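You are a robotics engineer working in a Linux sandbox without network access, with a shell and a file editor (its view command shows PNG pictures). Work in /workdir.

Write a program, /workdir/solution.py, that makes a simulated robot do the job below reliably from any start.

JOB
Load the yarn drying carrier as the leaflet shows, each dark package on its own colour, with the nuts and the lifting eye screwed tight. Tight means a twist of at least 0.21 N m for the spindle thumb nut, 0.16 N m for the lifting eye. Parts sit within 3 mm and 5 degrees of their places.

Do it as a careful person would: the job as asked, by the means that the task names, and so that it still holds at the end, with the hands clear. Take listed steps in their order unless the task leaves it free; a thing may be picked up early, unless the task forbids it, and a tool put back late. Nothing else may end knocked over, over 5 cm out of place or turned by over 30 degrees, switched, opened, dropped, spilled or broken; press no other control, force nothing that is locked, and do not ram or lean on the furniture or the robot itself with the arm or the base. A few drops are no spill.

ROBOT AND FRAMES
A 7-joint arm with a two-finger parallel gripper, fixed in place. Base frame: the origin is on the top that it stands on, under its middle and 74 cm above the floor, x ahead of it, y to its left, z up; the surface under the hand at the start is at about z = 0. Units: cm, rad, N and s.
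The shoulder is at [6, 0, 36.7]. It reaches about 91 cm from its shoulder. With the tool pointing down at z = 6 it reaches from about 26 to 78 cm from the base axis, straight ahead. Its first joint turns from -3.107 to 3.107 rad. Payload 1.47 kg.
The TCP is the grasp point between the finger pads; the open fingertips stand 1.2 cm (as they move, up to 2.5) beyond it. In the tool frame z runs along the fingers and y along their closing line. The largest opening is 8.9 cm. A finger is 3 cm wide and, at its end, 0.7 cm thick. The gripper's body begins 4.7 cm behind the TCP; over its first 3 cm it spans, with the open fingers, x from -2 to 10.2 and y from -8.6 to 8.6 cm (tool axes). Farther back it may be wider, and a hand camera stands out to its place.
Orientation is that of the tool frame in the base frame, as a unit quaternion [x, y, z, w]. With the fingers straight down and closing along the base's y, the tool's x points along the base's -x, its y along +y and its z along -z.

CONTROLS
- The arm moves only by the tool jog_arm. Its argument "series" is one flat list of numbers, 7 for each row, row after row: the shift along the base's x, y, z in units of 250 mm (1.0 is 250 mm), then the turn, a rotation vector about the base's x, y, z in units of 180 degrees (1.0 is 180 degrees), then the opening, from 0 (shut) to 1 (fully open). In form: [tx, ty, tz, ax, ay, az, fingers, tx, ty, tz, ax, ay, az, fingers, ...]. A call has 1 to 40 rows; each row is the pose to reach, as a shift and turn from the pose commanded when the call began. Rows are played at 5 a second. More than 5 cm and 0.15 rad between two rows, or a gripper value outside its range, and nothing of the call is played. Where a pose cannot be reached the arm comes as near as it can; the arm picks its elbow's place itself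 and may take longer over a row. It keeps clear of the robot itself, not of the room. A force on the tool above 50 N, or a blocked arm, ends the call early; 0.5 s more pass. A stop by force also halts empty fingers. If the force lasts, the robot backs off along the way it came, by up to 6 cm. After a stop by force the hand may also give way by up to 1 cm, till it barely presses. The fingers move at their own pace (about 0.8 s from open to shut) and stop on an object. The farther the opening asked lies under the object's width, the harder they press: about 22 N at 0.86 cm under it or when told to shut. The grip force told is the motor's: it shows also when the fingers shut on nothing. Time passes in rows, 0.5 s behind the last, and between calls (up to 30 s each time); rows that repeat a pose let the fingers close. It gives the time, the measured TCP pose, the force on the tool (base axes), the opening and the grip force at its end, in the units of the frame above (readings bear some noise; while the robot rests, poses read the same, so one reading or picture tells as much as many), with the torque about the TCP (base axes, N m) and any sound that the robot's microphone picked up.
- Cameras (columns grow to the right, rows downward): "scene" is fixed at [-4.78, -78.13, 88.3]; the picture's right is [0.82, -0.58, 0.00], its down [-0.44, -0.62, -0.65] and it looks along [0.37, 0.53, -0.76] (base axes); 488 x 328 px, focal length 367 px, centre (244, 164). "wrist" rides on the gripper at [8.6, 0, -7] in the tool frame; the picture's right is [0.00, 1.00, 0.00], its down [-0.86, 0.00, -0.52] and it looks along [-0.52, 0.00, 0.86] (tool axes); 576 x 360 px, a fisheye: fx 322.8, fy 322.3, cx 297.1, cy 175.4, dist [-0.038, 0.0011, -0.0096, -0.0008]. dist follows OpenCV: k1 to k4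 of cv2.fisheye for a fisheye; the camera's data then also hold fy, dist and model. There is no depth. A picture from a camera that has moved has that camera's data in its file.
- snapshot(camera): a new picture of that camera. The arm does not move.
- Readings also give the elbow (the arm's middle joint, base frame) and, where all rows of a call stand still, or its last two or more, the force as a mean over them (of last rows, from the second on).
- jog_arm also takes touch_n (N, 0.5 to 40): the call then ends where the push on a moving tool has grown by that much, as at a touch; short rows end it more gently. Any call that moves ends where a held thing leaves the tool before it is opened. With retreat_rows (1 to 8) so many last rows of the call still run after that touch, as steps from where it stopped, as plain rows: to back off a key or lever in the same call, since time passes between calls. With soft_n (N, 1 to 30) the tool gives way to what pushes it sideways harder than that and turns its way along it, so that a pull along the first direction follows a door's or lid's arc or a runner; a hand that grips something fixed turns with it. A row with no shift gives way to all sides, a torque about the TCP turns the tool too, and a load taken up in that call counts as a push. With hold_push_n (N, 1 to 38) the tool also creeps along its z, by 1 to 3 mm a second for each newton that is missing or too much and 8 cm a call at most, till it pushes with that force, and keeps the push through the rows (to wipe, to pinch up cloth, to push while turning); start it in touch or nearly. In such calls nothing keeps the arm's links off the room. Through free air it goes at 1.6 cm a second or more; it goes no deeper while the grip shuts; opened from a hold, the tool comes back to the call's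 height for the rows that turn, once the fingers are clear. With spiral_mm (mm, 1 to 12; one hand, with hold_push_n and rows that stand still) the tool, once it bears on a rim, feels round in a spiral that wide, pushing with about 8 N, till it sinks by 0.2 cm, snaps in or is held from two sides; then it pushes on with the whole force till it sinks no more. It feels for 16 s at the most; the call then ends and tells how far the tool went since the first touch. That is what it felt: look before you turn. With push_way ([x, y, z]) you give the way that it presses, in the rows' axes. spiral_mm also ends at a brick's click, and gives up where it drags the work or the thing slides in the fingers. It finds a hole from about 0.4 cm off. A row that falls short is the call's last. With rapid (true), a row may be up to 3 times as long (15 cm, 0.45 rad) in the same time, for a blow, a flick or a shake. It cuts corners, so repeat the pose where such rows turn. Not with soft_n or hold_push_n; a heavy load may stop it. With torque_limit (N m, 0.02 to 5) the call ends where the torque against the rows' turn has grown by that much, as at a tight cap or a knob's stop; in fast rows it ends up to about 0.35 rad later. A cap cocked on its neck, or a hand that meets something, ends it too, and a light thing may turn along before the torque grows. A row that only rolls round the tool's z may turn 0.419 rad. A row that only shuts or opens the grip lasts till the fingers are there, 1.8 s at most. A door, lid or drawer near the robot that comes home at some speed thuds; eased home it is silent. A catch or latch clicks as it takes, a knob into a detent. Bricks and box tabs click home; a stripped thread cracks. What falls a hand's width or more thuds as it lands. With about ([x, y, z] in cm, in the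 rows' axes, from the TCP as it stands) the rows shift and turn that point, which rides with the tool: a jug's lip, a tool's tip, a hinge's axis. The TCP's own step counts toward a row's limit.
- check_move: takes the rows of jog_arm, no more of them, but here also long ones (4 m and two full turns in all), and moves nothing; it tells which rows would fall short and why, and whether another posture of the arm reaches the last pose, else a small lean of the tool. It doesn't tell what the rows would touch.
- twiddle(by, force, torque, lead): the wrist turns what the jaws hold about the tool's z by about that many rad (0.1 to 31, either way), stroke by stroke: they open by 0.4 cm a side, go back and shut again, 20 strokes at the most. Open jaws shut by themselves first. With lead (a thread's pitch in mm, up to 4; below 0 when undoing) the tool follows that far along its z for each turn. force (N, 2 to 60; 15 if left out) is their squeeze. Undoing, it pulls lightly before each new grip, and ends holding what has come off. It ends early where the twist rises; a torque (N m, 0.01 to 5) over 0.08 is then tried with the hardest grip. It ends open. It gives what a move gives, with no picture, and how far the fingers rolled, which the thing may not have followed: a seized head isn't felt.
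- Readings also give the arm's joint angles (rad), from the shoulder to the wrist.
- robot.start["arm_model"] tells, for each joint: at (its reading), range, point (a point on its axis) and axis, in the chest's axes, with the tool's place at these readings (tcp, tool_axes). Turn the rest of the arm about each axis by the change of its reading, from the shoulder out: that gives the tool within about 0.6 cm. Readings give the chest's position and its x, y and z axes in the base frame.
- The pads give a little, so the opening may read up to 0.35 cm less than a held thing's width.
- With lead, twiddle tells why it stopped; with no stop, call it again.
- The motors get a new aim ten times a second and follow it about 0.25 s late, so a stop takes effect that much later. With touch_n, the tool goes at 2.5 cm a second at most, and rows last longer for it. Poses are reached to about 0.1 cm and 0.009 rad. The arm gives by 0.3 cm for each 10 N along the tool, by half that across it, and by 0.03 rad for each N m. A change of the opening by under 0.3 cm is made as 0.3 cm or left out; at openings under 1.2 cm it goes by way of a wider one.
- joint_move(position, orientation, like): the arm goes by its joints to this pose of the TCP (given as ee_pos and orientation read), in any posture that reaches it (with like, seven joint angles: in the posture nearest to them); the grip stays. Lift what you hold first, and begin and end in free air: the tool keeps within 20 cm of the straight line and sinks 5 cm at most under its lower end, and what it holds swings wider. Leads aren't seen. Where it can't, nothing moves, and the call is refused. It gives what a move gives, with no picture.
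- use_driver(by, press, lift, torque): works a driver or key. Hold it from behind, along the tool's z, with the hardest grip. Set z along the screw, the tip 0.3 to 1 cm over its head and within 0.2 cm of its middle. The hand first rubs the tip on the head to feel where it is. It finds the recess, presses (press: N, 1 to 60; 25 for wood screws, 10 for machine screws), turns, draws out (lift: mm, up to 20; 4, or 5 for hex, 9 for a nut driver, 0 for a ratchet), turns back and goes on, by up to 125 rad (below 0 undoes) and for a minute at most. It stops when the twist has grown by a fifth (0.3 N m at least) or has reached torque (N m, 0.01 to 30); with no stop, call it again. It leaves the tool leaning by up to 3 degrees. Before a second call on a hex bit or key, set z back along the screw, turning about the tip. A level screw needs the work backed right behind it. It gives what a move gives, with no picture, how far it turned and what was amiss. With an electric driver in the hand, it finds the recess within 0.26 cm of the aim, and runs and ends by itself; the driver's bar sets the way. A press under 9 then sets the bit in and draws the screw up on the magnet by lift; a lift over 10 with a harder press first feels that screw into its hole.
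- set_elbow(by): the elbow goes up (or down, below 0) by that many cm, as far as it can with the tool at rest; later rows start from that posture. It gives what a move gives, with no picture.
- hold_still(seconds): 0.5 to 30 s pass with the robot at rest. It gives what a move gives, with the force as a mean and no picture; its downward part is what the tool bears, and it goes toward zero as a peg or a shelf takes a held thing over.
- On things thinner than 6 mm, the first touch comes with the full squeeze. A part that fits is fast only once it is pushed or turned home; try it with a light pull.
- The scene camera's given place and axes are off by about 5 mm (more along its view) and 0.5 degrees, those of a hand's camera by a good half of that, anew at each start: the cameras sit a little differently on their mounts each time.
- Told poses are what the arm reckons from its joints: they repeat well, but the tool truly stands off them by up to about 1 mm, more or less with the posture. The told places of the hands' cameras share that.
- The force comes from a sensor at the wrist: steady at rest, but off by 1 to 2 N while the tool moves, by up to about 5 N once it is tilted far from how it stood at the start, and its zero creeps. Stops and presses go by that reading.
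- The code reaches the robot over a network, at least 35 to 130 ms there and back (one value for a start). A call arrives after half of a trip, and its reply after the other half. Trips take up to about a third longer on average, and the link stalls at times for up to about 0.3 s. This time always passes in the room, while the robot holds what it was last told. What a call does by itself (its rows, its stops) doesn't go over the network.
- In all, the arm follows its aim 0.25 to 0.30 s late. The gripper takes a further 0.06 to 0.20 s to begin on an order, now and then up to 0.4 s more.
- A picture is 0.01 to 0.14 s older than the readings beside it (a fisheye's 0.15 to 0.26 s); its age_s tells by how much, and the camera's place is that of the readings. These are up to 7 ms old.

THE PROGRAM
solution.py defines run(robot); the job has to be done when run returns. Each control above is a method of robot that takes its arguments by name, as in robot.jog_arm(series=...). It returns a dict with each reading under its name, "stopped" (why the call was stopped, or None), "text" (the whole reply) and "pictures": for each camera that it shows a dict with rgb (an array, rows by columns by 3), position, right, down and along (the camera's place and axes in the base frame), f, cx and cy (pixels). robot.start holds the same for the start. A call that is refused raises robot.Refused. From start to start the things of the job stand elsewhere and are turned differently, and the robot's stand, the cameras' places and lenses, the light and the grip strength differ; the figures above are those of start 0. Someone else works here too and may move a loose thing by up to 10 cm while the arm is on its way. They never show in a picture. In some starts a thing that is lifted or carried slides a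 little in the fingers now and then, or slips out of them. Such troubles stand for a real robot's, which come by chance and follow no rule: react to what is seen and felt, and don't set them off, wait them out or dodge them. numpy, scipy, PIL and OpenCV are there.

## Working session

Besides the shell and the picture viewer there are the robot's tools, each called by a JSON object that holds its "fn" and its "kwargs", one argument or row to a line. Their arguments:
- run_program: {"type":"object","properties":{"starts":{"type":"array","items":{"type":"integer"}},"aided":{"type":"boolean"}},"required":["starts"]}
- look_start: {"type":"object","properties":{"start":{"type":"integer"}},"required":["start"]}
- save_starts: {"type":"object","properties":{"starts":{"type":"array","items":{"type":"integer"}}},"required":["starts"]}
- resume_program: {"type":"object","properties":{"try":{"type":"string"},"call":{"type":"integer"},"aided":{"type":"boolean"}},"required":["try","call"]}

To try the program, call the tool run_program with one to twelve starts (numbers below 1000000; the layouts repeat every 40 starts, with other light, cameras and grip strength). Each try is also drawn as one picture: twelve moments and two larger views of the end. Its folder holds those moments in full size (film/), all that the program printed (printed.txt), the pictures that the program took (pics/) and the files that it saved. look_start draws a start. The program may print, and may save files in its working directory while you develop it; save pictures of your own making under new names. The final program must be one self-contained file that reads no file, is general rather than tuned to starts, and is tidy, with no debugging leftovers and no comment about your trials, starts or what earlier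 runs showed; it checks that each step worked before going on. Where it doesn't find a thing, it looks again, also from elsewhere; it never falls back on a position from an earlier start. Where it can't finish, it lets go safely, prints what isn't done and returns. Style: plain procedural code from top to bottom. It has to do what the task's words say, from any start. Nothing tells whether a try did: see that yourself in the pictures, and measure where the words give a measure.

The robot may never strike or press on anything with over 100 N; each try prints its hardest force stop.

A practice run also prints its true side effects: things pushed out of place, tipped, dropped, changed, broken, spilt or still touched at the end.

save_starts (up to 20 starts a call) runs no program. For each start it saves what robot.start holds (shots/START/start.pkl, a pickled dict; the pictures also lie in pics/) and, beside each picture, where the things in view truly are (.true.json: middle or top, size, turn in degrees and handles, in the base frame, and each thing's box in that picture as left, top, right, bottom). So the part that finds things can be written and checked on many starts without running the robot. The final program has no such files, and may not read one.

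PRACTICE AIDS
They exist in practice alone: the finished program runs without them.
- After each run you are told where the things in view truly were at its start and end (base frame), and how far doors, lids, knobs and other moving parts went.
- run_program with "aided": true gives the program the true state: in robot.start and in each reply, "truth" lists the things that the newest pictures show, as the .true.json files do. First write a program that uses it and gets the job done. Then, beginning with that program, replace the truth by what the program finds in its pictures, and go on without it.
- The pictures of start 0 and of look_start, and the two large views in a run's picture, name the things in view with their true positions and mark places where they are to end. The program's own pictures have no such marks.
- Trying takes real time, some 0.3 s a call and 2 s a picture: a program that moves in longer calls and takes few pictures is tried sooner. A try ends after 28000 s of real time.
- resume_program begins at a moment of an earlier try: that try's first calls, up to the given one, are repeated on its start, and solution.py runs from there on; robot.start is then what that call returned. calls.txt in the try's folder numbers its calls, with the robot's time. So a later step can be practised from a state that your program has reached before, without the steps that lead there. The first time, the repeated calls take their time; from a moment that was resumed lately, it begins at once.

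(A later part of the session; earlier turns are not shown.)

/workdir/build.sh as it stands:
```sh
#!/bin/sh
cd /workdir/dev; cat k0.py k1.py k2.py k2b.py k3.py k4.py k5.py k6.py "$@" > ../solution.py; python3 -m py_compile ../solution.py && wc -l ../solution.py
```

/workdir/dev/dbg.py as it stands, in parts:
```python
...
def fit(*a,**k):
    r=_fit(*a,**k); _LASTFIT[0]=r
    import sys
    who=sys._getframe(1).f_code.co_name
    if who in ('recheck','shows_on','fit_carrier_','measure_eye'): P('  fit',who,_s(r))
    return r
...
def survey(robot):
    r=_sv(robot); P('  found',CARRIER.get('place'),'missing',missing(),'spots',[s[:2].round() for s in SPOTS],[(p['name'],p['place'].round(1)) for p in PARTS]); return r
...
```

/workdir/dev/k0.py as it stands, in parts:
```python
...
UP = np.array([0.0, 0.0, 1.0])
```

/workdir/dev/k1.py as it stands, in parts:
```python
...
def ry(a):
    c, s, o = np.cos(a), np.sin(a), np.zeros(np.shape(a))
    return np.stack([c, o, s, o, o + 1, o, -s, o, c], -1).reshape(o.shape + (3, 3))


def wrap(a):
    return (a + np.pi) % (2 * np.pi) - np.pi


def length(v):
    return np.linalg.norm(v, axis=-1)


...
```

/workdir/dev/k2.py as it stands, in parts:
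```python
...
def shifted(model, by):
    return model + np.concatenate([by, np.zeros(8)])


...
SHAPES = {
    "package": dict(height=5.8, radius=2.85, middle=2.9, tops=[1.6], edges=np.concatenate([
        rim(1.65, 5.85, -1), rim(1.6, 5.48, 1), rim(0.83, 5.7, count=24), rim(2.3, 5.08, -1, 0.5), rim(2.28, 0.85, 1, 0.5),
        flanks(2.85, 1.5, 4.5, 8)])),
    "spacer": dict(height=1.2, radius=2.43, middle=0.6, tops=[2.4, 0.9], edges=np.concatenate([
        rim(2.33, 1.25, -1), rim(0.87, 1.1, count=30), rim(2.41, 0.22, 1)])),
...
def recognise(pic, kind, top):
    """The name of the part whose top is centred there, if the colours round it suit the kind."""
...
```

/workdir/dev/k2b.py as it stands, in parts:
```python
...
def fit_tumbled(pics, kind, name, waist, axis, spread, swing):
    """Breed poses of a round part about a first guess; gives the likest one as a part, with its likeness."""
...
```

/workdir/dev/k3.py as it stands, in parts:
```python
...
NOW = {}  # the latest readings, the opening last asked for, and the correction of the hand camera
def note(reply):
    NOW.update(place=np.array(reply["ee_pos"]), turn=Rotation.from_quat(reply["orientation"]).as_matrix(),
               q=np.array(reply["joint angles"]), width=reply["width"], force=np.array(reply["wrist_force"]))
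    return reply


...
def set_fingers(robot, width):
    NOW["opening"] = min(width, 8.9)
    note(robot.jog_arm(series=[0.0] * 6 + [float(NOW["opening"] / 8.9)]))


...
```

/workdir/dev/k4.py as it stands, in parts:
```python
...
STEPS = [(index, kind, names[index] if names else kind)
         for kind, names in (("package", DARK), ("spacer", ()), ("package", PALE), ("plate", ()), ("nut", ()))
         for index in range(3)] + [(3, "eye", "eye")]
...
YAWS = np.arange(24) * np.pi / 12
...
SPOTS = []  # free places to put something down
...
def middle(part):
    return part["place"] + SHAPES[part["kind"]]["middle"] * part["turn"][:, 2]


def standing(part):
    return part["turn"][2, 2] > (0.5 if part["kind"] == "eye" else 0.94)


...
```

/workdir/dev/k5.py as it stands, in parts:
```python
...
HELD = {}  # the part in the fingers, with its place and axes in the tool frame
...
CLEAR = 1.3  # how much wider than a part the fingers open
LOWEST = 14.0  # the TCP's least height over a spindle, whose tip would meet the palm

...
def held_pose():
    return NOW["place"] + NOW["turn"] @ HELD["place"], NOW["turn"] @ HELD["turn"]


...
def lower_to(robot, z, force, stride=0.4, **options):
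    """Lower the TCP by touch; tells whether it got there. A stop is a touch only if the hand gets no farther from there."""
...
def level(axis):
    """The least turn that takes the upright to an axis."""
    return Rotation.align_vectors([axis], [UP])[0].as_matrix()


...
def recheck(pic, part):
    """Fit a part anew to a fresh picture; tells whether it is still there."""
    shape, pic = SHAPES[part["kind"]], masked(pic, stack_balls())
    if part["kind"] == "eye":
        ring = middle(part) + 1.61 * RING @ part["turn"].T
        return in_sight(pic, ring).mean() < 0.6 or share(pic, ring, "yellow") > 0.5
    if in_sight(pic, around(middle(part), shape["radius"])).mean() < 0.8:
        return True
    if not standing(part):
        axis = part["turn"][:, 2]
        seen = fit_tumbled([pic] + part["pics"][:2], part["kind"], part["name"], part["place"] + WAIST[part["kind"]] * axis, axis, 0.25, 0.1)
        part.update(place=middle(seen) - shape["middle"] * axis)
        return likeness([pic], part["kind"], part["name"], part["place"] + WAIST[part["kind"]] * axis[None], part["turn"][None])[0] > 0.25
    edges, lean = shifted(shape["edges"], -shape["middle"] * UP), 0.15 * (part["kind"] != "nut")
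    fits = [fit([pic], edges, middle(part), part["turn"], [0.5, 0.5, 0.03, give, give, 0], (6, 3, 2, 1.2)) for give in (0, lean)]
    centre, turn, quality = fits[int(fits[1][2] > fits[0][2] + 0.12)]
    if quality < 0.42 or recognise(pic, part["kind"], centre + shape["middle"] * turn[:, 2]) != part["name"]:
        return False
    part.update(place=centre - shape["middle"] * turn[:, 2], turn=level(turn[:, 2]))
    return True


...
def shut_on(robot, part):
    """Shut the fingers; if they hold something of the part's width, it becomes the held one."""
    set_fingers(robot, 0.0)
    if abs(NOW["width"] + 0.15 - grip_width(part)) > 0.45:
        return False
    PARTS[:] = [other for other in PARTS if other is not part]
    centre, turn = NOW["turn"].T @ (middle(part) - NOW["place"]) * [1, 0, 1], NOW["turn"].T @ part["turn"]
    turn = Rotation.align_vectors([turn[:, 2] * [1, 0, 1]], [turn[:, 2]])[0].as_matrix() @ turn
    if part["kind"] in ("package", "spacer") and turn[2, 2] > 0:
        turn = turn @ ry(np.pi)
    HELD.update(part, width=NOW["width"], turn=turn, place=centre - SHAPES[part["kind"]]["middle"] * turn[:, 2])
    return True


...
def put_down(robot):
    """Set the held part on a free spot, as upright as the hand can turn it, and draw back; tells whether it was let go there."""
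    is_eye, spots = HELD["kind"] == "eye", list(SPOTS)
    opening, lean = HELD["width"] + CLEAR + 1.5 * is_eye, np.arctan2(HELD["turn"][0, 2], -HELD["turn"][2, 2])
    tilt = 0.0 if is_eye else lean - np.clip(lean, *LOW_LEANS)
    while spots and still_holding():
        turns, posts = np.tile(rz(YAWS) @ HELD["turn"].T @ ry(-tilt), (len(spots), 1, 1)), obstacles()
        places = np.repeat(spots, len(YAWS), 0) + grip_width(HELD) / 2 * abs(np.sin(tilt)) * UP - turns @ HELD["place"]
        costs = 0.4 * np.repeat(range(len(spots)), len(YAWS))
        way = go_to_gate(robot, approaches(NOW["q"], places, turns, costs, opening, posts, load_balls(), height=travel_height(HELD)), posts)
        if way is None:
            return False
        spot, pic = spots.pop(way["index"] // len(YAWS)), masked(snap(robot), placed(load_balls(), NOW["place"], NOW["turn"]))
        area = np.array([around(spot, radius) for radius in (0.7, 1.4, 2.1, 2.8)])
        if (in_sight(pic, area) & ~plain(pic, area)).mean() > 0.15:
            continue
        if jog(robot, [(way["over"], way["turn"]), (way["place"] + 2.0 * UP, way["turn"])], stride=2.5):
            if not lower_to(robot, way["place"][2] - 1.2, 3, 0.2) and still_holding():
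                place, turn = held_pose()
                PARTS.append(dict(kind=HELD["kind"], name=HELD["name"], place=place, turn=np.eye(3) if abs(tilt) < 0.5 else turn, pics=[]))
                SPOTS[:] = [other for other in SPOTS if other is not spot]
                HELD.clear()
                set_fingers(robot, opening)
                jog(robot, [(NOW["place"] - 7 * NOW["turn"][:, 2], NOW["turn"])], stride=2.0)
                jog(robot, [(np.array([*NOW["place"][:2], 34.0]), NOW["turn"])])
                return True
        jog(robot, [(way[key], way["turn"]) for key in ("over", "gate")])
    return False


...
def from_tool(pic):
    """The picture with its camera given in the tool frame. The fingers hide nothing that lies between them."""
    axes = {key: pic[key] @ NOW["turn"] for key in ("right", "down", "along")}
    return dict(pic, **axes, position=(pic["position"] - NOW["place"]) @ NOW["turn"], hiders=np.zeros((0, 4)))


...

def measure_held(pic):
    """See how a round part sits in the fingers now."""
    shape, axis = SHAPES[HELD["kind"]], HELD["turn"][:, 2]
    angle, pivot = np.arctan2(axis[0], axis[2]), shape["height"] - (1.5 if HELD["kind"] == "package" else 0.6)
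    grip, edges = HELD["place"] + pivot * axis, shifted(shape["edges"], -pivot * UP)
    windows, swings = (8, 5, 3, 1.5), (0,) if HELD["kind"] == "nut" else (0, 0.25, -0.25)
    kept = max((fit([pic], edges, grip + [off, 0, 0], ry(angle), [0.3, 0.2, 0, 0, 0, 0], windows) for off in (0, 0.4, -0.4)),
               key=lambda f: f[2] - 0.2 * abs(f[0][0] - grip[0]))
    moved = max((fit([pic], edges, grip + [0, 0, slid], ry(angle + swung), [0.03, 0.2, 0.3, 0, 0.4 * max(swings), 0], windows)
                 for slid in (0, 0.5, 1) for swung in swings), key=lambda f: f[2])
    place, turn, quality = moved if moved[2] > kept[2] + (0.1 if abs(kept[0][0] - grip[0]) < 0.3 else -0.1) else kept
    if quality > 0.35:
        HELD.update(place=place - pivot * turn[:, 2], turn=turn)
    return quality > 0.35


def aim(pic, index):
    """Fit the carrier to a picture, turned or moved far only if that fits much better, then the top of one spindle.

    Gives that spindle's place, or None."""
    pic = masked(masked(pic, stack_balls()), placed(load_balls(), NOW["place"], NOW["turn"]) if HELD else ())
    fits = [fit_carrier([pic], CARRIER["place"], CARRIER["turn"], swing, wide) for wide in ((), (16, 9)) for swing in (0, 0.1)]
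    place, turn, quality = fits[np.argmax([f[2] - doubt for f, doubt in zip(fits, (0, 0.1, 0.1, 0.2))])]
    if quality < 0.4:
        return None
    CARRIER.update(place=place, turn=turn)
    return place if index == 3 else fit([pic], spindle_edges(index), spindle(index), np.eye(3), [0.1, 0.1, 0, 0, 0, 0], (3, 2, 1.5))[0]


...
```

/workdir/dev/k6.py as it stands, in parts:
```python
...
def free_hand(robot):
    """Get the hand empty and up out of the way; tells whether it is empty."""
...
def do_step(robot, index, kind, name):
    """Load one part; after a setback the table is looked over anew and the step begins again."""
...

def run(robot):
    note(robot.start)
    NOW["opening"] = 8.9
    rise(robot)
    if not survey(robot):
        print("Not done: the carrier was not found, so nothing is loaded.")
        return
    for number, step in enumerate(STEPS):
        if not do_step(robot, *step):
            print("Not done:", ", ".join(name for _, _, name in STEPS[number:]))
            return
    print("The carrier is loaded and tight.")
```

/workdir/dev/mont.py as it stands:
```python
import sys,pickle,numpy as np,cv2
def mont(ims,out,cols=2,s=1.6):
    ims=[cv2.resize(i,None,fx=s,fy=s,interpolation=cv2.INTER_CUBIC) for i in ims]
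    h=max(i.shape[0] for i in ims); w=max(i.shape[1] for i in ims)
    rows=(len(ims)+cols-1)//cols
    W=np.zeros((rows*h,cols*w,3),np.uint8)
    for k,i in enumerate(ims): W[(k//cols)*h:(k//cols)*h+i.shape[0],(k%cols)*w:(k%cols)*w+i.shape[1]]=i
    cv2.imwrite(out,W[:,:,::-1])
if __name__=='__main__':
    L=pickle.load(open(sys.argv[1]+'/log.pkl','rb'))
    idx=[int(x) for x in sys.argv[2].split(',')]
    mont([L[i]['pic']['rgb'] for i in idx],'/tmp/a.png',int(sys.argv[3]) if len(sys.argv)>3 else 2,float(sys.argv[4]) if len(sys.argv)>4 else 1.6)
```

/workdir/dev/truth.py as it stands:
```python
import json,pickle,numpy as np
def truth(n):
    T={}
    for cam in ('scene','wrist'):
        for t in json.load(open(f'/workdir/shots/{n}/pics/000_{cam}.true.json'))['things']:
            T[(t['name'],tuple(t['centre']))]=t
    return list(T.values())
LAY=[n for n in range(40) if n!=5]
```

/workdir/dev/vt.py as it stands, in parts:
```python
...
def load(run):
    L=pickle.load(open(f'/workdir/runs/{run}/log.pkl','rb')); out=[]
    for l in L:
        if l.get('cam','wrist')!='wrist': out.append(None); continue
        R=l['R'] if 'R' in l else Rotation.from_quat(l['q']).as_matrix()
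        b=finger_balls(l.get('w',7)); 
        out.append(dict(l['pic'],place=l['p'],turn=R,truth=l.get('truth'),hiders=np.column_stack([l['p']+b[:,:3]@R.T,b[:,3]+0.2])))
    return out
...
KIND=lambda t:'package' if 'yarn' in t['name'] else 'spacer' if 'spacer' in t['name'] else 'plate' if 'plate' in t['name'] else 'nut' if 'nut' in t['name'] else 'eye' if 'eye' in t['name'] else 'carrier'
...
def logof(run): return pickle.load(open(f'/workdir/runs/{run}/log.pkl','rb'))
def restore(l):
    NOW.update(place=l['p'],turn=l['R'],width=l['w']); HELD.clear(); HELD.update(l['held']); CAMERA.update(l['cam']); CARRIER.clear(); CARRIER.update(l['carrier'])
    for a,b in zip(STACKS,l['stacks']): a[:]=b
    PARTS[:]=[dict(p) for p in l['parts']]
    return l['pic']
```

```bash
cd /workdir; cat > dev/t26.py <<'E'
from vt import *
rows=pickle.load(open('dev/held3.pkl','rb')); kind=sys.argv[1]; last=None
def rx(a): return Rotation.from_rotvec([a,0,0]).as_matrix()
for r in rows:
    l=dict(r['l'],parts=[]); h=l['held']
    if h['kind']!=kind: continue
    first=last!=(r['run'],r['i']-1); last=(r['run'],r['i'])
    if not first or abs(l['p'][2]-25)>8: continue
    pic=from_tool(restore(l))
    shape, axis = SHAPES[kind], HELD["turn"][:, 2]
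    angle, pivot = np.arctan2(axis[0], axis[2]), shape["height"] - (1.5 if kind == "package" else 0.6)
    grip, edges = HELD["place"] + pivot * axis, shifted(shape["edges"], -pivot * UP)
    W=(8,5,3,1.5)
    kept = max((fit([pic], edges, grip + [off, 0, 0], ry(angle), [0.3, 0.2, 0, 0, 0, 0], W) for off in (0, 0.4, -0.4)),key=lambda f: f[2] - 0.2 * abs(f[0][0] - grip[0]))
    sk = max((fit([pic], edges, kept[0], rx(s)@ry(angle), [0.2, 0.3, 0.2, 0.1, 0.05, 0], W) for s in (0.15,-0.15)),key=lambda f:f[2])
    sw = max((fit([pic], edges, kept[0], ry(angle+s), [0.3, 0.2, 0.2, 0.05, 0.2, 0], W) for s in (0.2,-0.2,0.6,-0.6)),key=lambda f:f[2])
    f=lambda x:'%.2f (%.2f %.2f)'%(x[2],np.arcsin(x[1][1,2]),wrap(np.arctan2(x[1][0,2],x[1][2,2])-angle))
    if r['t']['tilt']>2 or max(sk[2],sw[2])>kept[2]+0.04 or kept[2]<0.5: print(r['run'],r['i'],'w',l['w'],'tilt',r['t']['tilt'],'kept %.2f'%kept[2],'skew',f(sk),'swing',f(sw))
E
python3 dev/t26.py package > /tmp/a.txt & python3 dev/t26.py nut; wait; echo; cat /tmp/a.txt
```

```text
018_start15 96 w 3.12 tilt 1 kept 0.75 skew 0.76 (-0.08 0.01) swing 0.84 (0.00 -0.10)
019_start15 25 w 3.0 tilt 1 kept 0.78 skew 0.82 (0.01 -0.01) swing 0.86 (0.01 -0.09)
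019_start15 30 w 3.09 tilt 1 kept 0.77 skew 0.88 (-0.04 -0.06) swing 0.88 (-0.01 -0.10)
022_start1 134 w 3.12 tilt 1 kept 0.66 skew 0.78 (-0.01 0.06) swing 0.80 (-0.01 0.62)
022_start1 137 w 3.12 tilt 1 kept 0.73 skew 0.78 (-0.03 0.07) swing 0.80 (-0.01 0.59)
022_start12 49 w 3.0 tilt 0 kept 0.71 skew 0.86 (0.09 -0.04) swing 0.88 (0.00 -0.12)
022_start12 73 w 3.0 tilt 1 kept 0.79 skew 0.85 (0.02 0.05) swing 0.81 (0.00 0.68)
022_start13 71 w 3.12 tilt 5 kept 0.71 skew 0.76 (-0.06 -0.03) swing 0.63 (0.03 0.21)
022_start17 49 w 3.12 tilt 0 kept 0.75 skew 0.81 (-0.04 0.07) swing 0.74 (-0.01 0.10)
022_start17 52 w 3.07 tilt 0 kept 0.74 skew 0.85 (-0.04 0.06) swing 0.74 (-0.03 0.37)
022_start17 55 w 3.07 tilt 1 kept 0.73 skew 0.78 (-0.01 0.06) swing 0.75 (0.01 0.66)
022_start21 49 w 3.08 tilt 1 kept 0.63 skew 0.68 (-0.12 -0.01) swing 0.66 (-0.05 -0.02)
022_start22 49 w 3.12 tilt 0 kept 0.59 skew 0.66 (0.11 0.04) swing 0.68 (0.00 0.12)
022_start22 52 w 3.08 tilt 0 kept 0.80 skew 0.85 (0.01 0.06) swing 0.85 (-0.01 0.07)
022_start26 49 w 3.08 tilt 1 kept 0.80 skew 0.85 (-0.02 0.04) swing 0.81 (0.01 0.07)
022_start48 50 w 3.0 tilt 1 kept 0.69 skew 0.91 (0.05 -0.05) swing 0.91 (0.01 -0.08)
022_start48 77 w 3.0 tilt 0 kept 0.37 skew 0.49 (-0.18 0.03) swing 0.78 (0.00 0.69)
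024_start16 26 w 3.1 tilt 1 kept 0.74 skew 0.79 (-0.06 0.05) swing 0.73 (0.00 0.10)
024_start18 25 w 3.07 tilt 1 kept 0.76 skew 0.82 (-0.02 0.06) swing 0.77 (-0.00 0.08)
024_start21 65 w 3.04 tilt 1 kept 0.60 skew 0.61 (-0.04 0.08) swing 0.79 (-0.13 0.16)
024_start28 25 w 2.95 tilt 1 kept 0.78 skew 0.86 (-0.03 -0.04) swing 0.86 (0.00 -0.07)
024_start32 39 w 2.95 tilt 3 kept 0.87 skew 0.79 (0.05 0.07) swing 0.67 (-0.03 0.60)
030_start23 13 w 3.19 tilt 45 kept 0.54 skew 0.57 (0.07 -0.07) swing 0.70 (-0.02 -0.62)
030_start36 13 w 3.23 tilt 7 kept 0.69 skew 0.74 (-0.11 0.06) swing 0.65 (-0.05 0.08)

018_start0 22 w 5.67 tilt 3 kept 0.58 skew 0.80 (0.03 0.03) swing 0.79 (0.03 0.03)
018_start10 14 w 5.68 tilt 0 kept 0.54 skew 0.74 (0.00 -0.01) swing 0.74 (0.00 -0.01)
018_start10 18 w 5.6 tilt 0 kept 0.54 skew 0.77 (0.00 -0.01) swing 0.77 (0.00 -0.01)
018_start10 22 w 5.56 tilt 0 kept 0.52 skew 0.79 (0.01 -0.01) swing 0.79 (0.01 -0.01)
018_start10 38 w 5.64 tilt 0 kept 0.53 skew 0.77 (0.00 -0.01) swing 0.77 (0.00 -0.01)
018_start10 42 w 5.68 tilt 0 kept 0.52 skew 0.75 (0.01 -0.01) swing 0.75 (0.01 -0.01)
018_start10 46 w 5.68 tilt 4 kept 0.49 skew 0.79 (-0.01 0.07) swing 0.62 (-0.01 0.14)
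018_start12 14 w 5.52 tilt 1 kept 0.67 skew 0.75 (-0.01 -0.01) swing 0.75 (-0.01 -0.01)
018_start12 18 w 5.52 tilt 0 kept 0.68 skew 0.79 (0.00 -0.01) swing 0.79 (0.00 -0.01)
018_start12 22 w 5.56 tilt 0 kept 0.77 skew 0.82 (-0.00 -0.01) swing 0.81 (-0.00 -0.01)
018_start12 38 w 5.52 tilt 0 kept 0.76 skew 0.79 (0.00 -0.01) swing 0.80 (0.00 -0.01)
018_start12 42 w 5.69 tilt 2 kept 0.59 skew 0.74 (0.01 0.03) swing 0.74 (0.01 0.03)
018_start12 46 w 5.59 tilt 0 kept 0.76 skew 0.81 (0.01 -0.01) swing 0.81 (0.01 -0.01)
018_start15 14 w 5.55 tilt 0 kept 0.69 skew 0.75 (0.00 -0.01) swing 0.75 (0.00 -0.01)
018_start15 22 w 5.67 tilt 0 kept 0.77 skew 0.82 (0.01 -0.01) swing 0.82 (0.01 -0.01)
018_start15 42 w 5.67 tilt 0 kept 0.53 skew 0.56 (-0.09 -0.04) swing 0.61 (-0.01 0.04)
018_start15 46 w 5.55 tilt 0 kept 0.62 skew 0.74 (-0.00 0.01) swing 0.72 (-0.00 0.01)
018_start3 14 w 5.52 tilt 0 kept 0.68 skew 0.75 (0.01 -0.02) swing 0.76 (0.01 -0.02)
018_start3 18 w 5.6 tilt 0 kept 0.61 skew 0.79 (0.00 -0.01) swing 0.79 (0.00 -0.01)
018_start3 22 w 5.52 tilt 3 kept 0.63 skew 0.79 (0.02 -0.06) swing 0.79 (0.02 -0.06)
018_start3 39 w 5.64 tilt 0 kept 0.77 skew 0.82 (0.00 -0.00) swing 0.81 (0.00 -0.00)
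018_start3 47 w 5.6 tilt 0 kept 0.72 skew 0.78 (0.00 -0.01) swing 0.78 (0.00 -0.01)
018_start41 14 w 5.57 tilt 1 kept 0.58 skew 0.75 (-0.01 -0.01) swing 0.75 (-0.00 -0.01)
018_start41 18 w 5.57 tilt 3 kept 0.51 skew 0.79 (0.04 -0.03) swing 0.79 (0.04 -0.03)
018_start41 22 w 5.68 tilt 3 kept 0.48 skew 0.78 (0.05 -0.03) swing 0.77 (0.05 -0.03)
018_start48 14 w 5.51 tilt 3 kept 0.60 skew 0.68 (-0.00 -0.01) swing 0.72 (-0.00 -0.06)
018_start48 19 w 5.7 tilt 1 kept 0.73 skew 0.78 (0.00 -0.01) swing 0.78 (0.00 -0.01)
018_start48 43 w 5.7 tilt 0 kept 0.61 skew 0.78 (0.00 -0.01) swing 0.78 (0.00 -0.01)
018_start48 47 w 5.55 tilt 0 kept 0.70 skew 0.78 (0.00 -0.01) swing 0.78 (0.00 -0.01)
018_start54 14 w 5.52 tilt 0 kept 0.69 skew 0.75 (0.00 -0.01) swing 0.75 (0.00 -0.01)
018_start54 18 w 5.59 tilt 3 kept 0.57 skew 0.78 (0.05 -0.01) swing 0.78 (0.05 -0.01)
018_start54 42 w 5.59 tilt 3 kept 0.54 skew 0.76 (-0.04 0.03) swing 0.76 (-0.04 0.03)
018_start54 46 w 5.64 tilt 0 kept 0.69 skew 0.79 (0.01 -0.01) swing 0.79 (0.01 -0.01)
022_start0 13 w 5.65 tilt 0 kept 0.70 skew 0.78 (-0.01 0.01) swing 0.76 (-0.01 0.01)
022_start0 16 w 5.61 tilt 0 kept 0.73 skew 0.80 (-0.01 -0.02) swing 0.80 (-0.01 -0.02)
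022_start0 32 w 5.65 tilt 0 kept 0.73 skew 0.78 (0.00 -0.01) swing 0.78 (-0.00 -0.01)
022_start0 44 w 5.56 tilt 0 kept 0.75 skew 0.79 (0.00 -0.01) swing 0.79 (0.00 -0.01)
022_start0 59 w 5.67 tilt 0 kept 0.73 skew 0.78 (0.00 -0.01) swing 0.78 (0.00 -0.01)
022_start0 62 w 5.61 tilt 0 kept 0.69 skew 0.76 (-0.01 -0.01) swing 0.76 (-0.01 -0.01)
022_start1 26 w 5.55 tilt 1 kept 0.35 skew 0.54 (-0.02 -0.03) swing 0.53 (-0.01 -0.03)
022_start1 29 w 5.61 tilt 2 kept 0.64 skew 0.80 (0.04 -0.02) swing 0.79 (0.04 -0.02)
022_start1 32 w 5.73 tilt 3 kept 0.58 skew 0.77 (-0.05 -0.03) swing 0.77 (-0.05 -0.03)
022_start1 44 w 5.67 tilt 0 kept 0.71 skew 0.77 (-0.00 -0.01) swing 0.77 (-0.00 -0.01)
022_start1 47 w 5.67 tilt 0 kept 0.66 skew 0.73 (-0.00 -0.00) swing 0.74 (-0.00 0.02)
022_start1 62 w 5.67 tilt 0 kept 0.68 skew 0.73 (0.00 -0.01) swing 0.73 (0.00 -0.01)
022_start12 13 w 5.52 tilt 0 kept 0.61 skew 0.72 (0.00 -0.02) swing 0.72 (0.00 -0.02)
022_start12 16 w 5.69 tilt 0 kept 0.70 skew 0.79 (-0.00 -0.02) swing 0.78 (-0.00 -0.02)
022_start12 19 w 5.56 tilt 0 kept 0.75 skew 0.82 (0.00 -0.01) swing 0.82 (0.00 -0.01)
022_start12 31 w 5.52 tilt 0 kept 0.72 skew 0.80 (-0.01 -0.00) swing 0.81 (-0.01 -0.00)
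022_start12 34 w 5.69 tilt 2 kept 0.61 skew 0.75 (0.02 0.03) swing 0.75 (0.02 0.03)
022_start12 37 w 5.59 tilt 0 kept 0.69 skew 0.79 (0.01 -0.01) swing 0.79 (0.01 -0.01)
022_start13 13 w 5.57 tilt 1 kept 0.73 skew 0.79 (-0.00 -0.01) swing 0.79 (-0.00 -0.01)
022_start13 16 w 5.57 tilt 0 kept 0.66 skew 0.79 (-0.00 -0.01) swing 0.78 (-0.00 -0.01)
022_start13 19 w 5.57 tilt 0 kept 0.77 skew 0.82 (0.00 -0.01) swing 0.82 (0.00 -0.01)
022_start13 31 w 5.68 tilt 0 kept 0.73 skew 0.81 (0.00 -0.01) swing 0.81 (0.00 -0.01)
022_start13 34 w 5.68 tilt 0 kept 0.58 skew 0.74 (0.00 -0.01) swing 0.74 (0.00 -0.01)
022_start13 37 w 5.72 tilt 4 kept 0.52 skew 0.79 (0.03 0.05) swing 0.79 (0.03 0.05)
022_start16 26 w 5.51 tilt 1 kept 0.59 skew 0.68 (0.00 0.03) swing 0.77 (-0.00 -0.03)
022_start16 43 w 5.69 tilt 1 kept 0.62 skew 0.79 (0.00 -0.02) swing 0.79 (0.00 -0.02)
022_start16 46 w 5.69 tilt 0 kept 0.60 skew 0.80 (0.00 -0.01) swing 0.80 (0.01 -0.01)
022_start16 58 w 5.69 tilt 0 kept 0.69 skew 0.78 (-0.00 -0.01) swing 0.78 (0.00 -0.01)
022_start16 61 w 5.54 tilt 0 kept 0.59 skew 0.74 (-0.01 -0.02) swing 0.74 (-0.00 0.01)
022_start16 64 w 5.69 tilt 3 kept 0.54 skew 0.79 (0.03 -0.05) swing 0.79 (0.03 -0.05)
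022_start17 13 w 5.67 tilt 0 kept 0.66 skew 0.71 (0.00 -0.01) swing 0.71 (0.01 -0.01)
022_start17 16 w 5.64 tilt 0 kept 0.73 skew 0.78 (0.01 -0.01) swing 0.78 (0.00 -0.01)
022_start18 13 w 5.6 tilt 0 kept 0.51 skew 0.64 (0.00 0.04) swing 0.72 (0.00 -0.01)
022_start18 16 w 5.6 tilt 0 kept 0.49 skew 0.79 (0.00 -0.01) swing 0.79 (0.00 -0.01)
022_start18 19 w 5.63 tilt 0 kept 0.57 skew 0.79 (0.00 -0.01) swing 0.79 (0.01 -0.01)
022_start18 31 w 5.7 tilt 0 kept 0.63 skew 0.80 (0.01 -0.00) swing 0.81 (0.01 -0.00)
022_start18 34 w 5.6 tilt 0 kept 0.49 skew 0.71 (0.00 -0.00) swing 0.71 (0.00 -0.00)
022_start18 37 w 5.63 tilt 0 kept 0.63 skew 0.77 (0.00 0.00) swing 0.77 (-0.00 0.00)
022_start20 13 w 5.68 tilt 0 kept 0.53 skew 0.76 (-0.00 -0.01) swing 0.76 (-0.00 -0.01)
022_start20 16 w 5.61 tilt 0 kept 0.59 skew 0.77 (0.00 -0.00) swing 0.77 (0.00 -0.00)
022_start20 19 w 5.68 tilt 0 kept 0.52 skew 0.79 (0.00 -0.01) swing 0.79 (0.00 -0.01)
022_start20 31 w 5.52 tilt 0 kept 0.64 skew 0.80 (0.01 -0.01) swing 0.80 (0.01 -0.01)
022_start20 34 w 5.68 tilt 0 kept 0.50 skew 0.74 (-0.01 -0.01) swing 0.74 (-0.01 0.02)
022_start20 37 w 5.52 tilt 0 kept 0.56 skew 0.77 (0.00 -0.01) swing 0.77 (0.00 -0.01)
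022_start21 13 w 5.6 tilt 0 kept 0.70 skew 0.75 (-0.00 -0.01) swing 0.75 (-0.00 -0.01)
022_start21 37 w 5.6 tilt 0 kept 0.72 skew 0.77 (0.01 -0.01) swing 0.76 (0.01 -0.01)
022_start22 13 w 5.54 tilt 0 kept 0.54 skew 0.78 (-0.00 -0.01) swing 0.78 (-0.00 -0.01)
022_start22 16 w 5.66 tilt 0 kept 0.57 skew 0.78 (-0.00 -0.01) swing 0.78 (-0.00 -0.01)
022_start22 19 w 5.66 tilt 0 kept 0.52 skew 0.78 (-0.01 -0.01) swing 0.79 (-0.01 -0.01)
022_start22 31 w 5.66 tilt 0 kept 0.65 skew 0.78 (0.00 -0.01) swing 0.78 (0.00 -0.01)
022_start22 34 w 5.66 tilt 0 kept 0.65 skew 0.77 (0.01 -0.01) swing 0.77 (0.01 -0.01)
022_start22 37 w 5.66 tilt 0 kept 0.74 skew 0.80 (0.00 -0.01) swing 0.80 (0.00 -0.01)
022_start26 13 w 5.62 tilt 0 kept 0.70 skew 0.75 (-0.00 -0.01) swing 0.77 (0.00 -0.01)
022_start26 16 w 5.69 tilt 1 kept 0.62 skew 0.79 (-0.00 -0.01) swing 0.79 (-0.00 -0.01)
022_start26 19 w 5.66 tilt 0 kept 0.63 skew 0.81 (0.01 -0.01) swing 0.81 (0.01 -0.01)
022_start26 31 w 5.62 tilt 0 kept 0.71 skew 0.82 (0.00 -0.00) swing 0.82 (0.00 -0.00)
022_start26 34 w 5.62 tilt 0 kept 0.73 skew 0.79 (0.01 -0.01) swing 0.79 (0.01 -0.01)
022_start48 13 w 5.51 tilt 3 kept 0.62 skew 0.67 (-0.00 -0.03) swing 0.79 (-0.00 -0.06)
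022_start48 32 w 5.59 tilt 0 kept 0.74 skew 0.81 (0.01 -0.00) swing 0.81 (0.01 -0.00)
022_start48 35 w 5.7 tilt 0 kept 0.71 skew 0.77 (0.00 -0.01) swing 0.77 (0.00 -0.01)
022_start48 38 w 5.55 tilt 0 kept 0.57 skew 0.79 (0.01 -0.01) swing 0.79 (0.01 -0.01)
024_start13 13 w 5.57 tilt 0 kept 0.63 skew 0.74 (-0.00 -0.02) swing 0.74 (-0.00 -0.02)
024_start16 13 w 5.69 tilt 0 kept 0.57 skew 0.76 (0.01 -0.01) swing 0.76 (0.00 -0.01)
024_start16 19 w 5.51 tilt 0 kept 0.65 skew 0.77 (0.00 -0.02) swing 0.77 (-0.00 -0.02)
024_start18 13 w 5.6 tilt 0 kept 0.49 skew 0.64 (0.00 0.04) swing 0.71 (0.00 -0.01)
024_start18 19 w 5.6 tilt 0 kept 0.69 skew 0.80 (0.00 -0.00) swing 0.81 (0.00 -0.00)
024_start28 13 w 5.67 tilt 3 kept 0.59 skew 0.79 (-0.03 0.02) swing 0.79 (-0.03 0.02)
024_start28 19 w 5.67 tilt 0 kept 0.74 skew 0.81 (0.00 -0.01) swing 0.81 (0.00 -0.01)
024_start32 13 w 5.52 tilt 5 kept 0.34 skew 0.55 (-0.01 0.08) swing 0.54 (-0.01 0.08)
024_start32 20 w 5.52 tilt 1 kept 0.64 skew 0.82 (-0.00 0.02) swing 0.83 (-0.00 0.02)
024_start6 13 w 5.67 tilt 0 kept 0.69 skew 0.75 (0.00 -0.01) swing 0.75 (0.00 -0.01)
030_start19 13 w 5.96 tilt 8 kept 0.38 skew 0.41 (0.05 0.01) swing 0.43 (-0.03 0.15)
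030_start25 20 w 5.62 tilt 1 kept 0.48 skew 0.80 (0.01 0.00) swing 0.81 (0.01 0.00)
030_start7 21 w 5.85 tilt 13 kept 0.39 skew 0.77 (-0.16 -0.16) swing 0.77 (-0.16 -0.16)
```

```bash
cd /workdir; cat > dev/t27.py <<'E'
from vt import *
rows=pickle.load(open('dev/held3.pkl','rb')); kind='nut'; last=None; out=[]
for r in rows:
    l=dict(r['l'],parts=[]); h=l['held']
    if h['kind']!=kind: continue
    first=last!=(r['run'],r['i']-1); last=(r['run'],r['i'])
    if not first or abs(l['p'][2]-25)>8: continue
    pic=from_tool(restore(l)); measure_held(pic)
    axis=HELD['turn'][:,2].copy(); w=HELD['place']+1.15*axis
    a=fit_tumbled([pic],kind,kind,w,axis,0.2,0.02); b=fit_tumbled([pic],kind,kind,w,axis,0.3,0.7)
    out.append((r['run'][2:],r['i'],r['t']['tilt'],a['likeness'],b['likeness'],np.arccos(min(b['turn'][:,2]@axis,1))))
for o in sorted(out,key=lambda o:-o[4]/o[3])[:9]: print('%s %d tilt %d  kept %.2f free %.2f ang %.2f'%o)
print(len(out),np.percentile([o[3] for o in out],[0,10,50,100]))
E
python3 dev/t27.py
```

```text
0_start23 13 tilt 45  kept 0.24 free 0.55 ang 1.02
0_start36 13 tilt 7  kept 0.42 free 0.53 ang 0.09
2_start12 49 tilt 0  kept 0.50 free 0.61 ang 0.27
2_start0 85 tilt 0  kept 0.48 free 0.52 ang 0.22
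2_start48 50 tilt 1  kept 0.48 free 0.51 ang 0.27
8_start15 78 tilt 0  kept 0.48 free 0.51 ang 0.17
2_start1 140 tilt 1  kept 0.54 free 0.56 ang 0.18
4_start6 25 tilt 1  kept 0.46 free 0.48 ang 0.23
8_start10 113 tilt 1  kept 0.47 free 0.48 ang 0.27
64 [0.24 0.46 0.51 0.58]
```

```bash
cd /workdir; python3 - <<'E'
s=open('dev/k5.py').read()
a=s.index('def measure_held(pic):'); b=s.index('def aim(pic, index):')
new='''def measure_held(pic):
    """See how a round part sits in the fingers now; tells whether it was made out and sits square enough to be loaded."""
    kind, axis, windows = HELD["kind"], HELD["turn"][:, 2], (8, 5, 3, 1.5)
    angle, pivot = np.arctan2(axis[0], axis[2]), SHAPES[kind]["height"] - (1.5 if kind == "package" else 0.6)
    grip, edges = HELD["place"] + pivot * axis, shifted(SHAPES[kind]["edges"], -pivot * UP)
    count, give = {"package": (5, [0.3, 0.3, 0.3, 0.1, 0.1, 0]), "nut": (1, [0.03, 0.2, 0.3, 0, 0, 0])}.get(kind, (3, [0.03, 0.2, 0.3, 0, 0.1, 0]))
    kept = max((fit([pic], edges, grip + [off, 0, 0], ry(angle), [0.3, 0.2, 0, 0, 0, 0], windows) for off in (0, 0.4, -0.4)),
               key=lambda f: f[2] - 0.2 * abs(f[0][0] - grip[0]))
    moved = max((fit([pic], edges, grip + [0, 0, slid], sway @ ry(angle), give, windows)
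                 for slid in (0, 0.5, 1, -0.5)[:max(count, 3)] for sway in SWAYS[:count]), key=lambda f: f[2])
    trusted = kind != "package" and abs(kept[0][0] - grip[0]) < 0.3
    place, turn, quality = moved if moved[2] > kept[2] + (0.1 if trusted else -0.1) else kept
    if quality > 0.35:
        HELD.update(place=place - pivot * turn[:, 2], turn=turn)
    if kind == "nut":
        seen = fit_tumbled([pic], kind, kind, place, axis, 0.3, 0.7)
        if seen["likeness"] > 0.42 and seen["turn"][:, 2] @ axis < 0.88:
            HELD.update(place=seen["place"], turn=level(seen["turn"][:, 2] * [1, 0, 1]))
            return False
    return quality > 0.35 and abs(turn[1, 2]) < 0.1


'''
s=s[:a]+new+s[b:]
s=s.replace('''LOWEST = 14.0  #''','''SWAYS = Rotation.from_rotvec([[0, 0, 0], [0, 0.25, 0], [0, -0.25, 0], [0.15, 0, 0], [-0.15, 0, 0]]).as_matrix()  # first guesses for fits
LOWEST = 14.0  #''')
open('dev/k5.py','w').write(s)
E
cat > dev/t13.py <<'E'
from vt import *
rows=pickle.load(open('dev/held3.pkl','rb')); kind=sys.argv[1]; last=None; E=[]; t0=time.time()
for r in rows:
    l=dict(r['l'],parts=[]); h=l['held']; t=r['t']
    if h['kind']!=kind: continue
    first=last!=(r['run'],r['i']-1); last=(r['run'],r['i'])
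    if not first or abs(l['p'][2]-25)>8: continue
    pic=restore(l)
    true=(np.array(t['centre'])-l['p'])@l['R']
    prior=middle(HELD)-true
    ok=measure_held(from_tool(pic)); post=middle(HELD)-true; tilt=np.degrees(np.arccos(min(1,held_pose()[1][2,2]))); E.append([*prior,*post,tilt-t['tilt']])
    if abs(post[:2]).max()>float(sys.argv[2]) or abs(tilt-t['tilt'])>3 or not ok: print(r['run'],r['i'],'w %.2f'%l['w'],'prior',prior,'post',post,'tilt %.0f true'%tilt,t['tilt'],ok,HELD['turn'][:,2])
E=np.array(E); print(len(E),'median',np.median(E,0).ravel(),'rms',np.sqrt((E**2).mean(0)).ravel(),'%.1f s each'%((time.time()-t0)/len(E)))
E
python3 dev/t13.py package 0.3 > /tmp/a.txt & python3 dev/t13.py nut 0.4; wait; cat /tmp/a.txt | tail -20
```

```text
022_start0 78 w 3.13 prior [ 0.36 -0.01 -0.46] post [ 0.46  0.01 -0.46] tilt 0 true 0 True [ 0.  0. -1.]
022_start13 71 w 3.12 prior [-0.02 -0.03  0.22] post [-0.01  0.06  0.01] tilt 0 true 5 True [ 0.19  0.   -0.98]
022_start48 91 w 3.11 prior [ 0.31 -0.03 -0.4 ] post [ 0.5 -0.  -0.4] tilt 0 true 0 True [ 0.  0. -1.]
030_start23 13 w 3.19 prior [ 0.71 -0.14  0.17] post [-0.55  0.08  0.17] tilt 53 true 45 False [ 0.5   0.   -0.86]
030_start36 13 w 3.23 prior [-0.26 -0.03  0.32] post [-0.51 -0.16  0.32] tilt 0 true 7 True [-0.39 -0.   -0.92]
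64 median [ 0.02 -0.    0.02 -0.02  0.06  0.02 -0.7 ] rms [0.18 0.05 0.17 0.18 0.09 0.11 1.66] 0.4 s each
030_start19 13 w 5.96 prior [-0.09 -0.04  0.5 ] post [ 0.05 -0.06  0.  ] tilt 8 true 8 False [ 0.02 -0.13 -0.99]
030_start7 21 w 5.85 prior [ 0.29 -0.15  0.26] post [ 0.17  0.05 -0.02] tilt 13 true 13 False [ 0.16 -0.16 -0.97]
135 median [-0.02  0.    0.01  0.02  0.05 -0.05  0.57] rms [0.11 0.04 0.12 0.09 0.09 0.09 0.66] 0.8 s each
```

```bash
cd /workdir; python3 - <<'E'
s=open('dev/k5.py').read()
old=s[s.index('    edges, lean = shifted(shape["edges"], -shape["middle"] * UP), 0.15'):s.index('    if quality < 0.42 or recognise(pic, part["kind"], centre')]
new='''    edges, windows = shifted(shape["edges"], -shape["middle"] * UP), (6, 3, 2, 1.2)
    fits = [fit([pic], edges, middle(part), part["turn"], [0.5, 0.5, 0.03, 0, 0, 0], windows)]
    fits += [fit([pic], edges, middle(part), sway, [0.5, 0.5, rise, 0.15, 0.15, 0], windows)
             for sway, rise in {"nut": [], "package": [(sway, 0.3) for sway in SWAYS]}.get(part["kind"], [(part["turn"], 0.03)])]
    centre, turn, quality = max(fits, key=lambda f: f[2] + 0.12 * (f is fits[0]))
'''
s=s.replace(old,new); open('dev/k5.py','w').write(s)
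E
cat > dev/t28.py <<'E'
from vt import *
import glob
if not os.path.exists('dev/re.pkl'):
    rows=[]
    for f in sorted(glob.glob('/workdir/runs/0[23]*/log.pkl')):
        run=f.split('/')[-2]
        if run<'022': continue
        for i,l in enumerate(logof(run)):
            if l.get('held') or l['p'][2]>17 or not l.get('truth') or not l['parts']: continue
            part=min(l['parts'],key=lambda p:length((middle(p)-l['p'])[:2]))
            T=[t for t in l['truth'] if KIND(t)==part['kind'] and length(np.array(t['centre'])-middle(part))<2.5]
            if T and part['kind']!='eye': rows.append(dict(run=run,i=i,l={k:v for k,v in l.items() if k!='truth'},t=T[0],part=part))
    pickle.dump(rows,open('dev/re.pkl','wb'))
kind=sys.argv[1]; E=[]
for r in pickle.load(open('dev/re.pkl','rb')):
    part=dict(r['part']); t=r['t']
    if part['kind']!=kind or not standing(part): continue
    pic=restore(r['l']); prior=middle(part)-t['centre']; ok=recheck(pic,part); post=middle(part)-t['centre']; tilt=np.degrees(np.arccos(min(1,part['turn'][2,2])))
    E.append([*prior,*post,tilt-t['tilt']])
    if abs(post).max()>0.35 or abs(tilt-t['tilt'])>2.5 or t['tilt']>3 or not ok: print(r['run'],r['i'],prior,post,'tilt %.0f true'%tilt,t['tilt'],ok)
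E=np.array(E); print(len(E),'median',np.median(E,0).ravel(),'rms',np.sqrt((E**2).mean(0)).ravel())
E
python3 dev/t28.py package | tail -20
```

```text
022_start1 28 [-0.2  -0.24 -0.1 ] [ 0.08 -0.24 -0.1 ] tilt 0 true 3 True
022_start1 31 [-0.22 -0.06 -0.1 ] [-0.17 -0.12 -0.1 ] tilt 0 true 3 True
024_start28 12 [-0.19  0.13 -0.1 ] [-0.15  0.15 -0.1 ] tilt 0 true 3 True
030_start19 12 [ 0.   0.4 -0.5] [ 0.13 -0.05  0.11] tilt 8 true 8 True
030_start25 19 [ 0.37 -0.13 -0.2 ] [-0.07 -0.12  0.04] tilt 9 true 10 True
030_start7 20 [-0.09 -0.67 -0.3 ] [-0.04 -0.47  0.07] tilt 7 true 14 True
96 median [0.   0.   0.   0.01 0.01 0.01 0.  ] rms [0.11 0.11 0.07 0.11 0.1  0.05 0.96]
```

```bash
cd /workdir; sed -n '/^def recheck/,/^def reach_down/p' dev/k5.py; grep -n "SWAYS" dev/k5.py
```

```text
def recheck(pic, part):
    """Fit a part anew to a fresh picture; tells whether it is still there."""
    shape, pic = SHAPES[part["kind"]], masked(pic, stack_balls())
    if part["kind"] == "eye":
        ring = middle(part) + 1.61 * RING @ part["turn"].T
        return in_sight(pic, ring).mean() < 0.6 or share(pic, ring, "yellow") > 0.5
    if in_sight(pic, around(middle(part), shape["radius"])).mean() < 0.8:
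        return True
    if not standing(part):
        axis = part["turn"][:, 2]
        seen = fit_tumbled([pic] + part["pics"][:2], part["kind"], part["name"], part["place"] + WAIST[part["kind"]] * axis, axis, 0.25, 0.1)
        part.update(place=middle(seen) - shape["middle"] * axis)
        return likeness([pic], part["kind"], part["name"], part["place"] + WAIST[part["kind"]] * axis[None], part["turn"][None])[0] > 0.25
    edges, windows = shifted(shape["edges"], -shape["middle"] * UP), (6, 3, 2, 1.2)
    fits = [fit([pic], edges, middle(part), part["turn"], [0.5, 0.5, 0.03, 0, 0, 0], windows)]
    fits += [fit([pic], edges, middle(part), sway, [0.5, 0.5, rise, 0.15, 0.15, 0], windows)
             for sway, rise in {"nut": [], "package": [(sway, 0.3) for sway in SWAYS]}.get(part["kind"], [(part["turn"], 0.03)])]
    centre, turn, quality = max(fits, key=lambda f: f[2] + 0.12 * (f is fits[0]))
    if quality < 0.42 or recognise(pic, part["kind"], centre + shape["middle"] * turn[:, 2]) != part["name"]:
        return False
    part.update(place=centre - shape["middle"] * turn[:, 2], turn=level(turn[:, 2]))
    return True


def reach_down(robot, goal, turn, width, slack):
9:SWAYS = Rotation.from_rotvec([[0, 0, 0], [0, 0.25, 0], [0, -0.25, 0], [0.15, 0, 0], [-0.15, 0, 0]]).as_matrix()  # first guesses for fits
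143:             for sway, rise in {"nut": [], "package": [(sway, 0.3) for sway in SWAYS]}.get(part["kind"], [(part["turn"], 0.03)])]
264:                 for slid in (0, 0.5, 1, -0.5)[:max(count, 3)] for sway in SWAYS[:count]), key=lambda f: f[2])
```

```bash
cd /workdir; python3 - <<'E'
s=open('dev/k5.py').read()
old=s[s.index('    fits = [fit([pic], edges, middle(part), part["turn"], [0.5, 0.5, 0.03, 0, 0, 0], windows)]'):s.index('    centre, turn, quality = max(fits, key=lambda f: f[2] + 0.12')]
new='''    count, lifted = {"nut": (0, 0), "package": (5, 0.3)}.get(part["kind"], (1, 0.03))
    fits = [fit([pic], edges, middle(part), part["turn"], [0.5, 0.5, 0.03, 0, 0, 0], windows)]
    fits += [fit([pic], edges, middle(part), sway, [0.5, 0.5, lifted, 0.15, 0.15, 0], windows) for sway in SWAYS[:count]]
'''
s=s.replace(old,new)
s=s.replace('''    HELD.update(part, width=NOW["width"], turn=turn, place=centre - SHAPES[part["kind"]]["middle"] * turn[:, 2])
''','''    HELD.update(part, width=NOW["width"], turn=turn, place=centre - SHAPES[part["kind"]]["middle"] * turn[:, 2],
                origin=np.array([*NOW["place"][:2], 0.25]))
''')
s=s.replace('''    is_eye, spots = HELD["kind"] == "eye", list(SPOTS)
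''','''    is_eye, spots = HELD["kind"] == "eye", SPOTS + [HELD["origin"]]
''')
s=s.replace('''        costs = 0.4 * np.repeat(range(len(spots)), len(YAWS))
''','''        costs = np.repeat([0.4 * rank + 20 * (spot is HELD["origin"]) for rank, spot in enumerate(spots)], len(YAWS))
''')
open('dev/k5.py','w').write(s)
E
python3 - <<'E'
import sys; sys.path.insert(0,'/workdir/dev')
from vt import *
import glob
for f in sorted(glob.glob('/workdir/runs/0[12]*/log.pkl')):
    run=f.split('/')[-2]
    if run<'018': continue
    seen={}
    for i,l in enumerate(logof(run)):
        for t in l.get('truth') or []:
            if KIND(t) in('plate','spacer','nut','package') and t.get('tilt',0)>20 and t['centre'][2]<5 : seen.setdefault((KIND(t),tuple(np.round(t['centre'])),t['tilt']//10*10),[]).append(i)
    if seen: print(run,[(k[0],[float(x) for x in k[1]],k[2],v[0],v[-1]) for k,v in seen.items()])
E
```

```text
020_start23 [('nut', [25.0, -4.0, 2.0], 40, 2, 20)]
020_start7 [('nut', [32.0, -12.0, 1.0], 180, 0, 29)]
022_start21 [('nut', [25.0, 19.0, 4.0], 90, 51, 222)]
```

```bash
cd /workdir; python3 - <<'E'
s=open('dev/k6.py').read()
a=s.index('def run(robot):')
s=s[:a]+'''def let_go(robot):
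    """End with an empty hand: a part that can't be taken to a free spot is lowered until it rests on something."""
    if not free_hand(robot):
        lower_to(robot, 1.0, 3, 1.5)
        set_fingers(robot, HELD["width"] + CLEAR)
        HELD.clear()
        rise(robot)


def run(robot):
    note(robot.start)
    NOW["opening"], left = 8.9, list(STEPS)
    try:
        rise(robot)
        found = survey(robot) or survey(robot)
        while found and left and do_step(robot, *left[0]):
            left.pop(0)
    except robot.Refused as refusal:
        print("A move was refused:", refusal)
    if left:
        print("Not loaded:", ", ".join(name if name == kind else name + " " + kind for _, kind, name in left))
        let_go(robot)
    else:
        print("The carrier is loaded, and the nuts and the eye are tight.")
'''
open('dev/k6.py','w').write(s)
E
./build.sh dbg.py
```

```text
1664 ../solution.py
```

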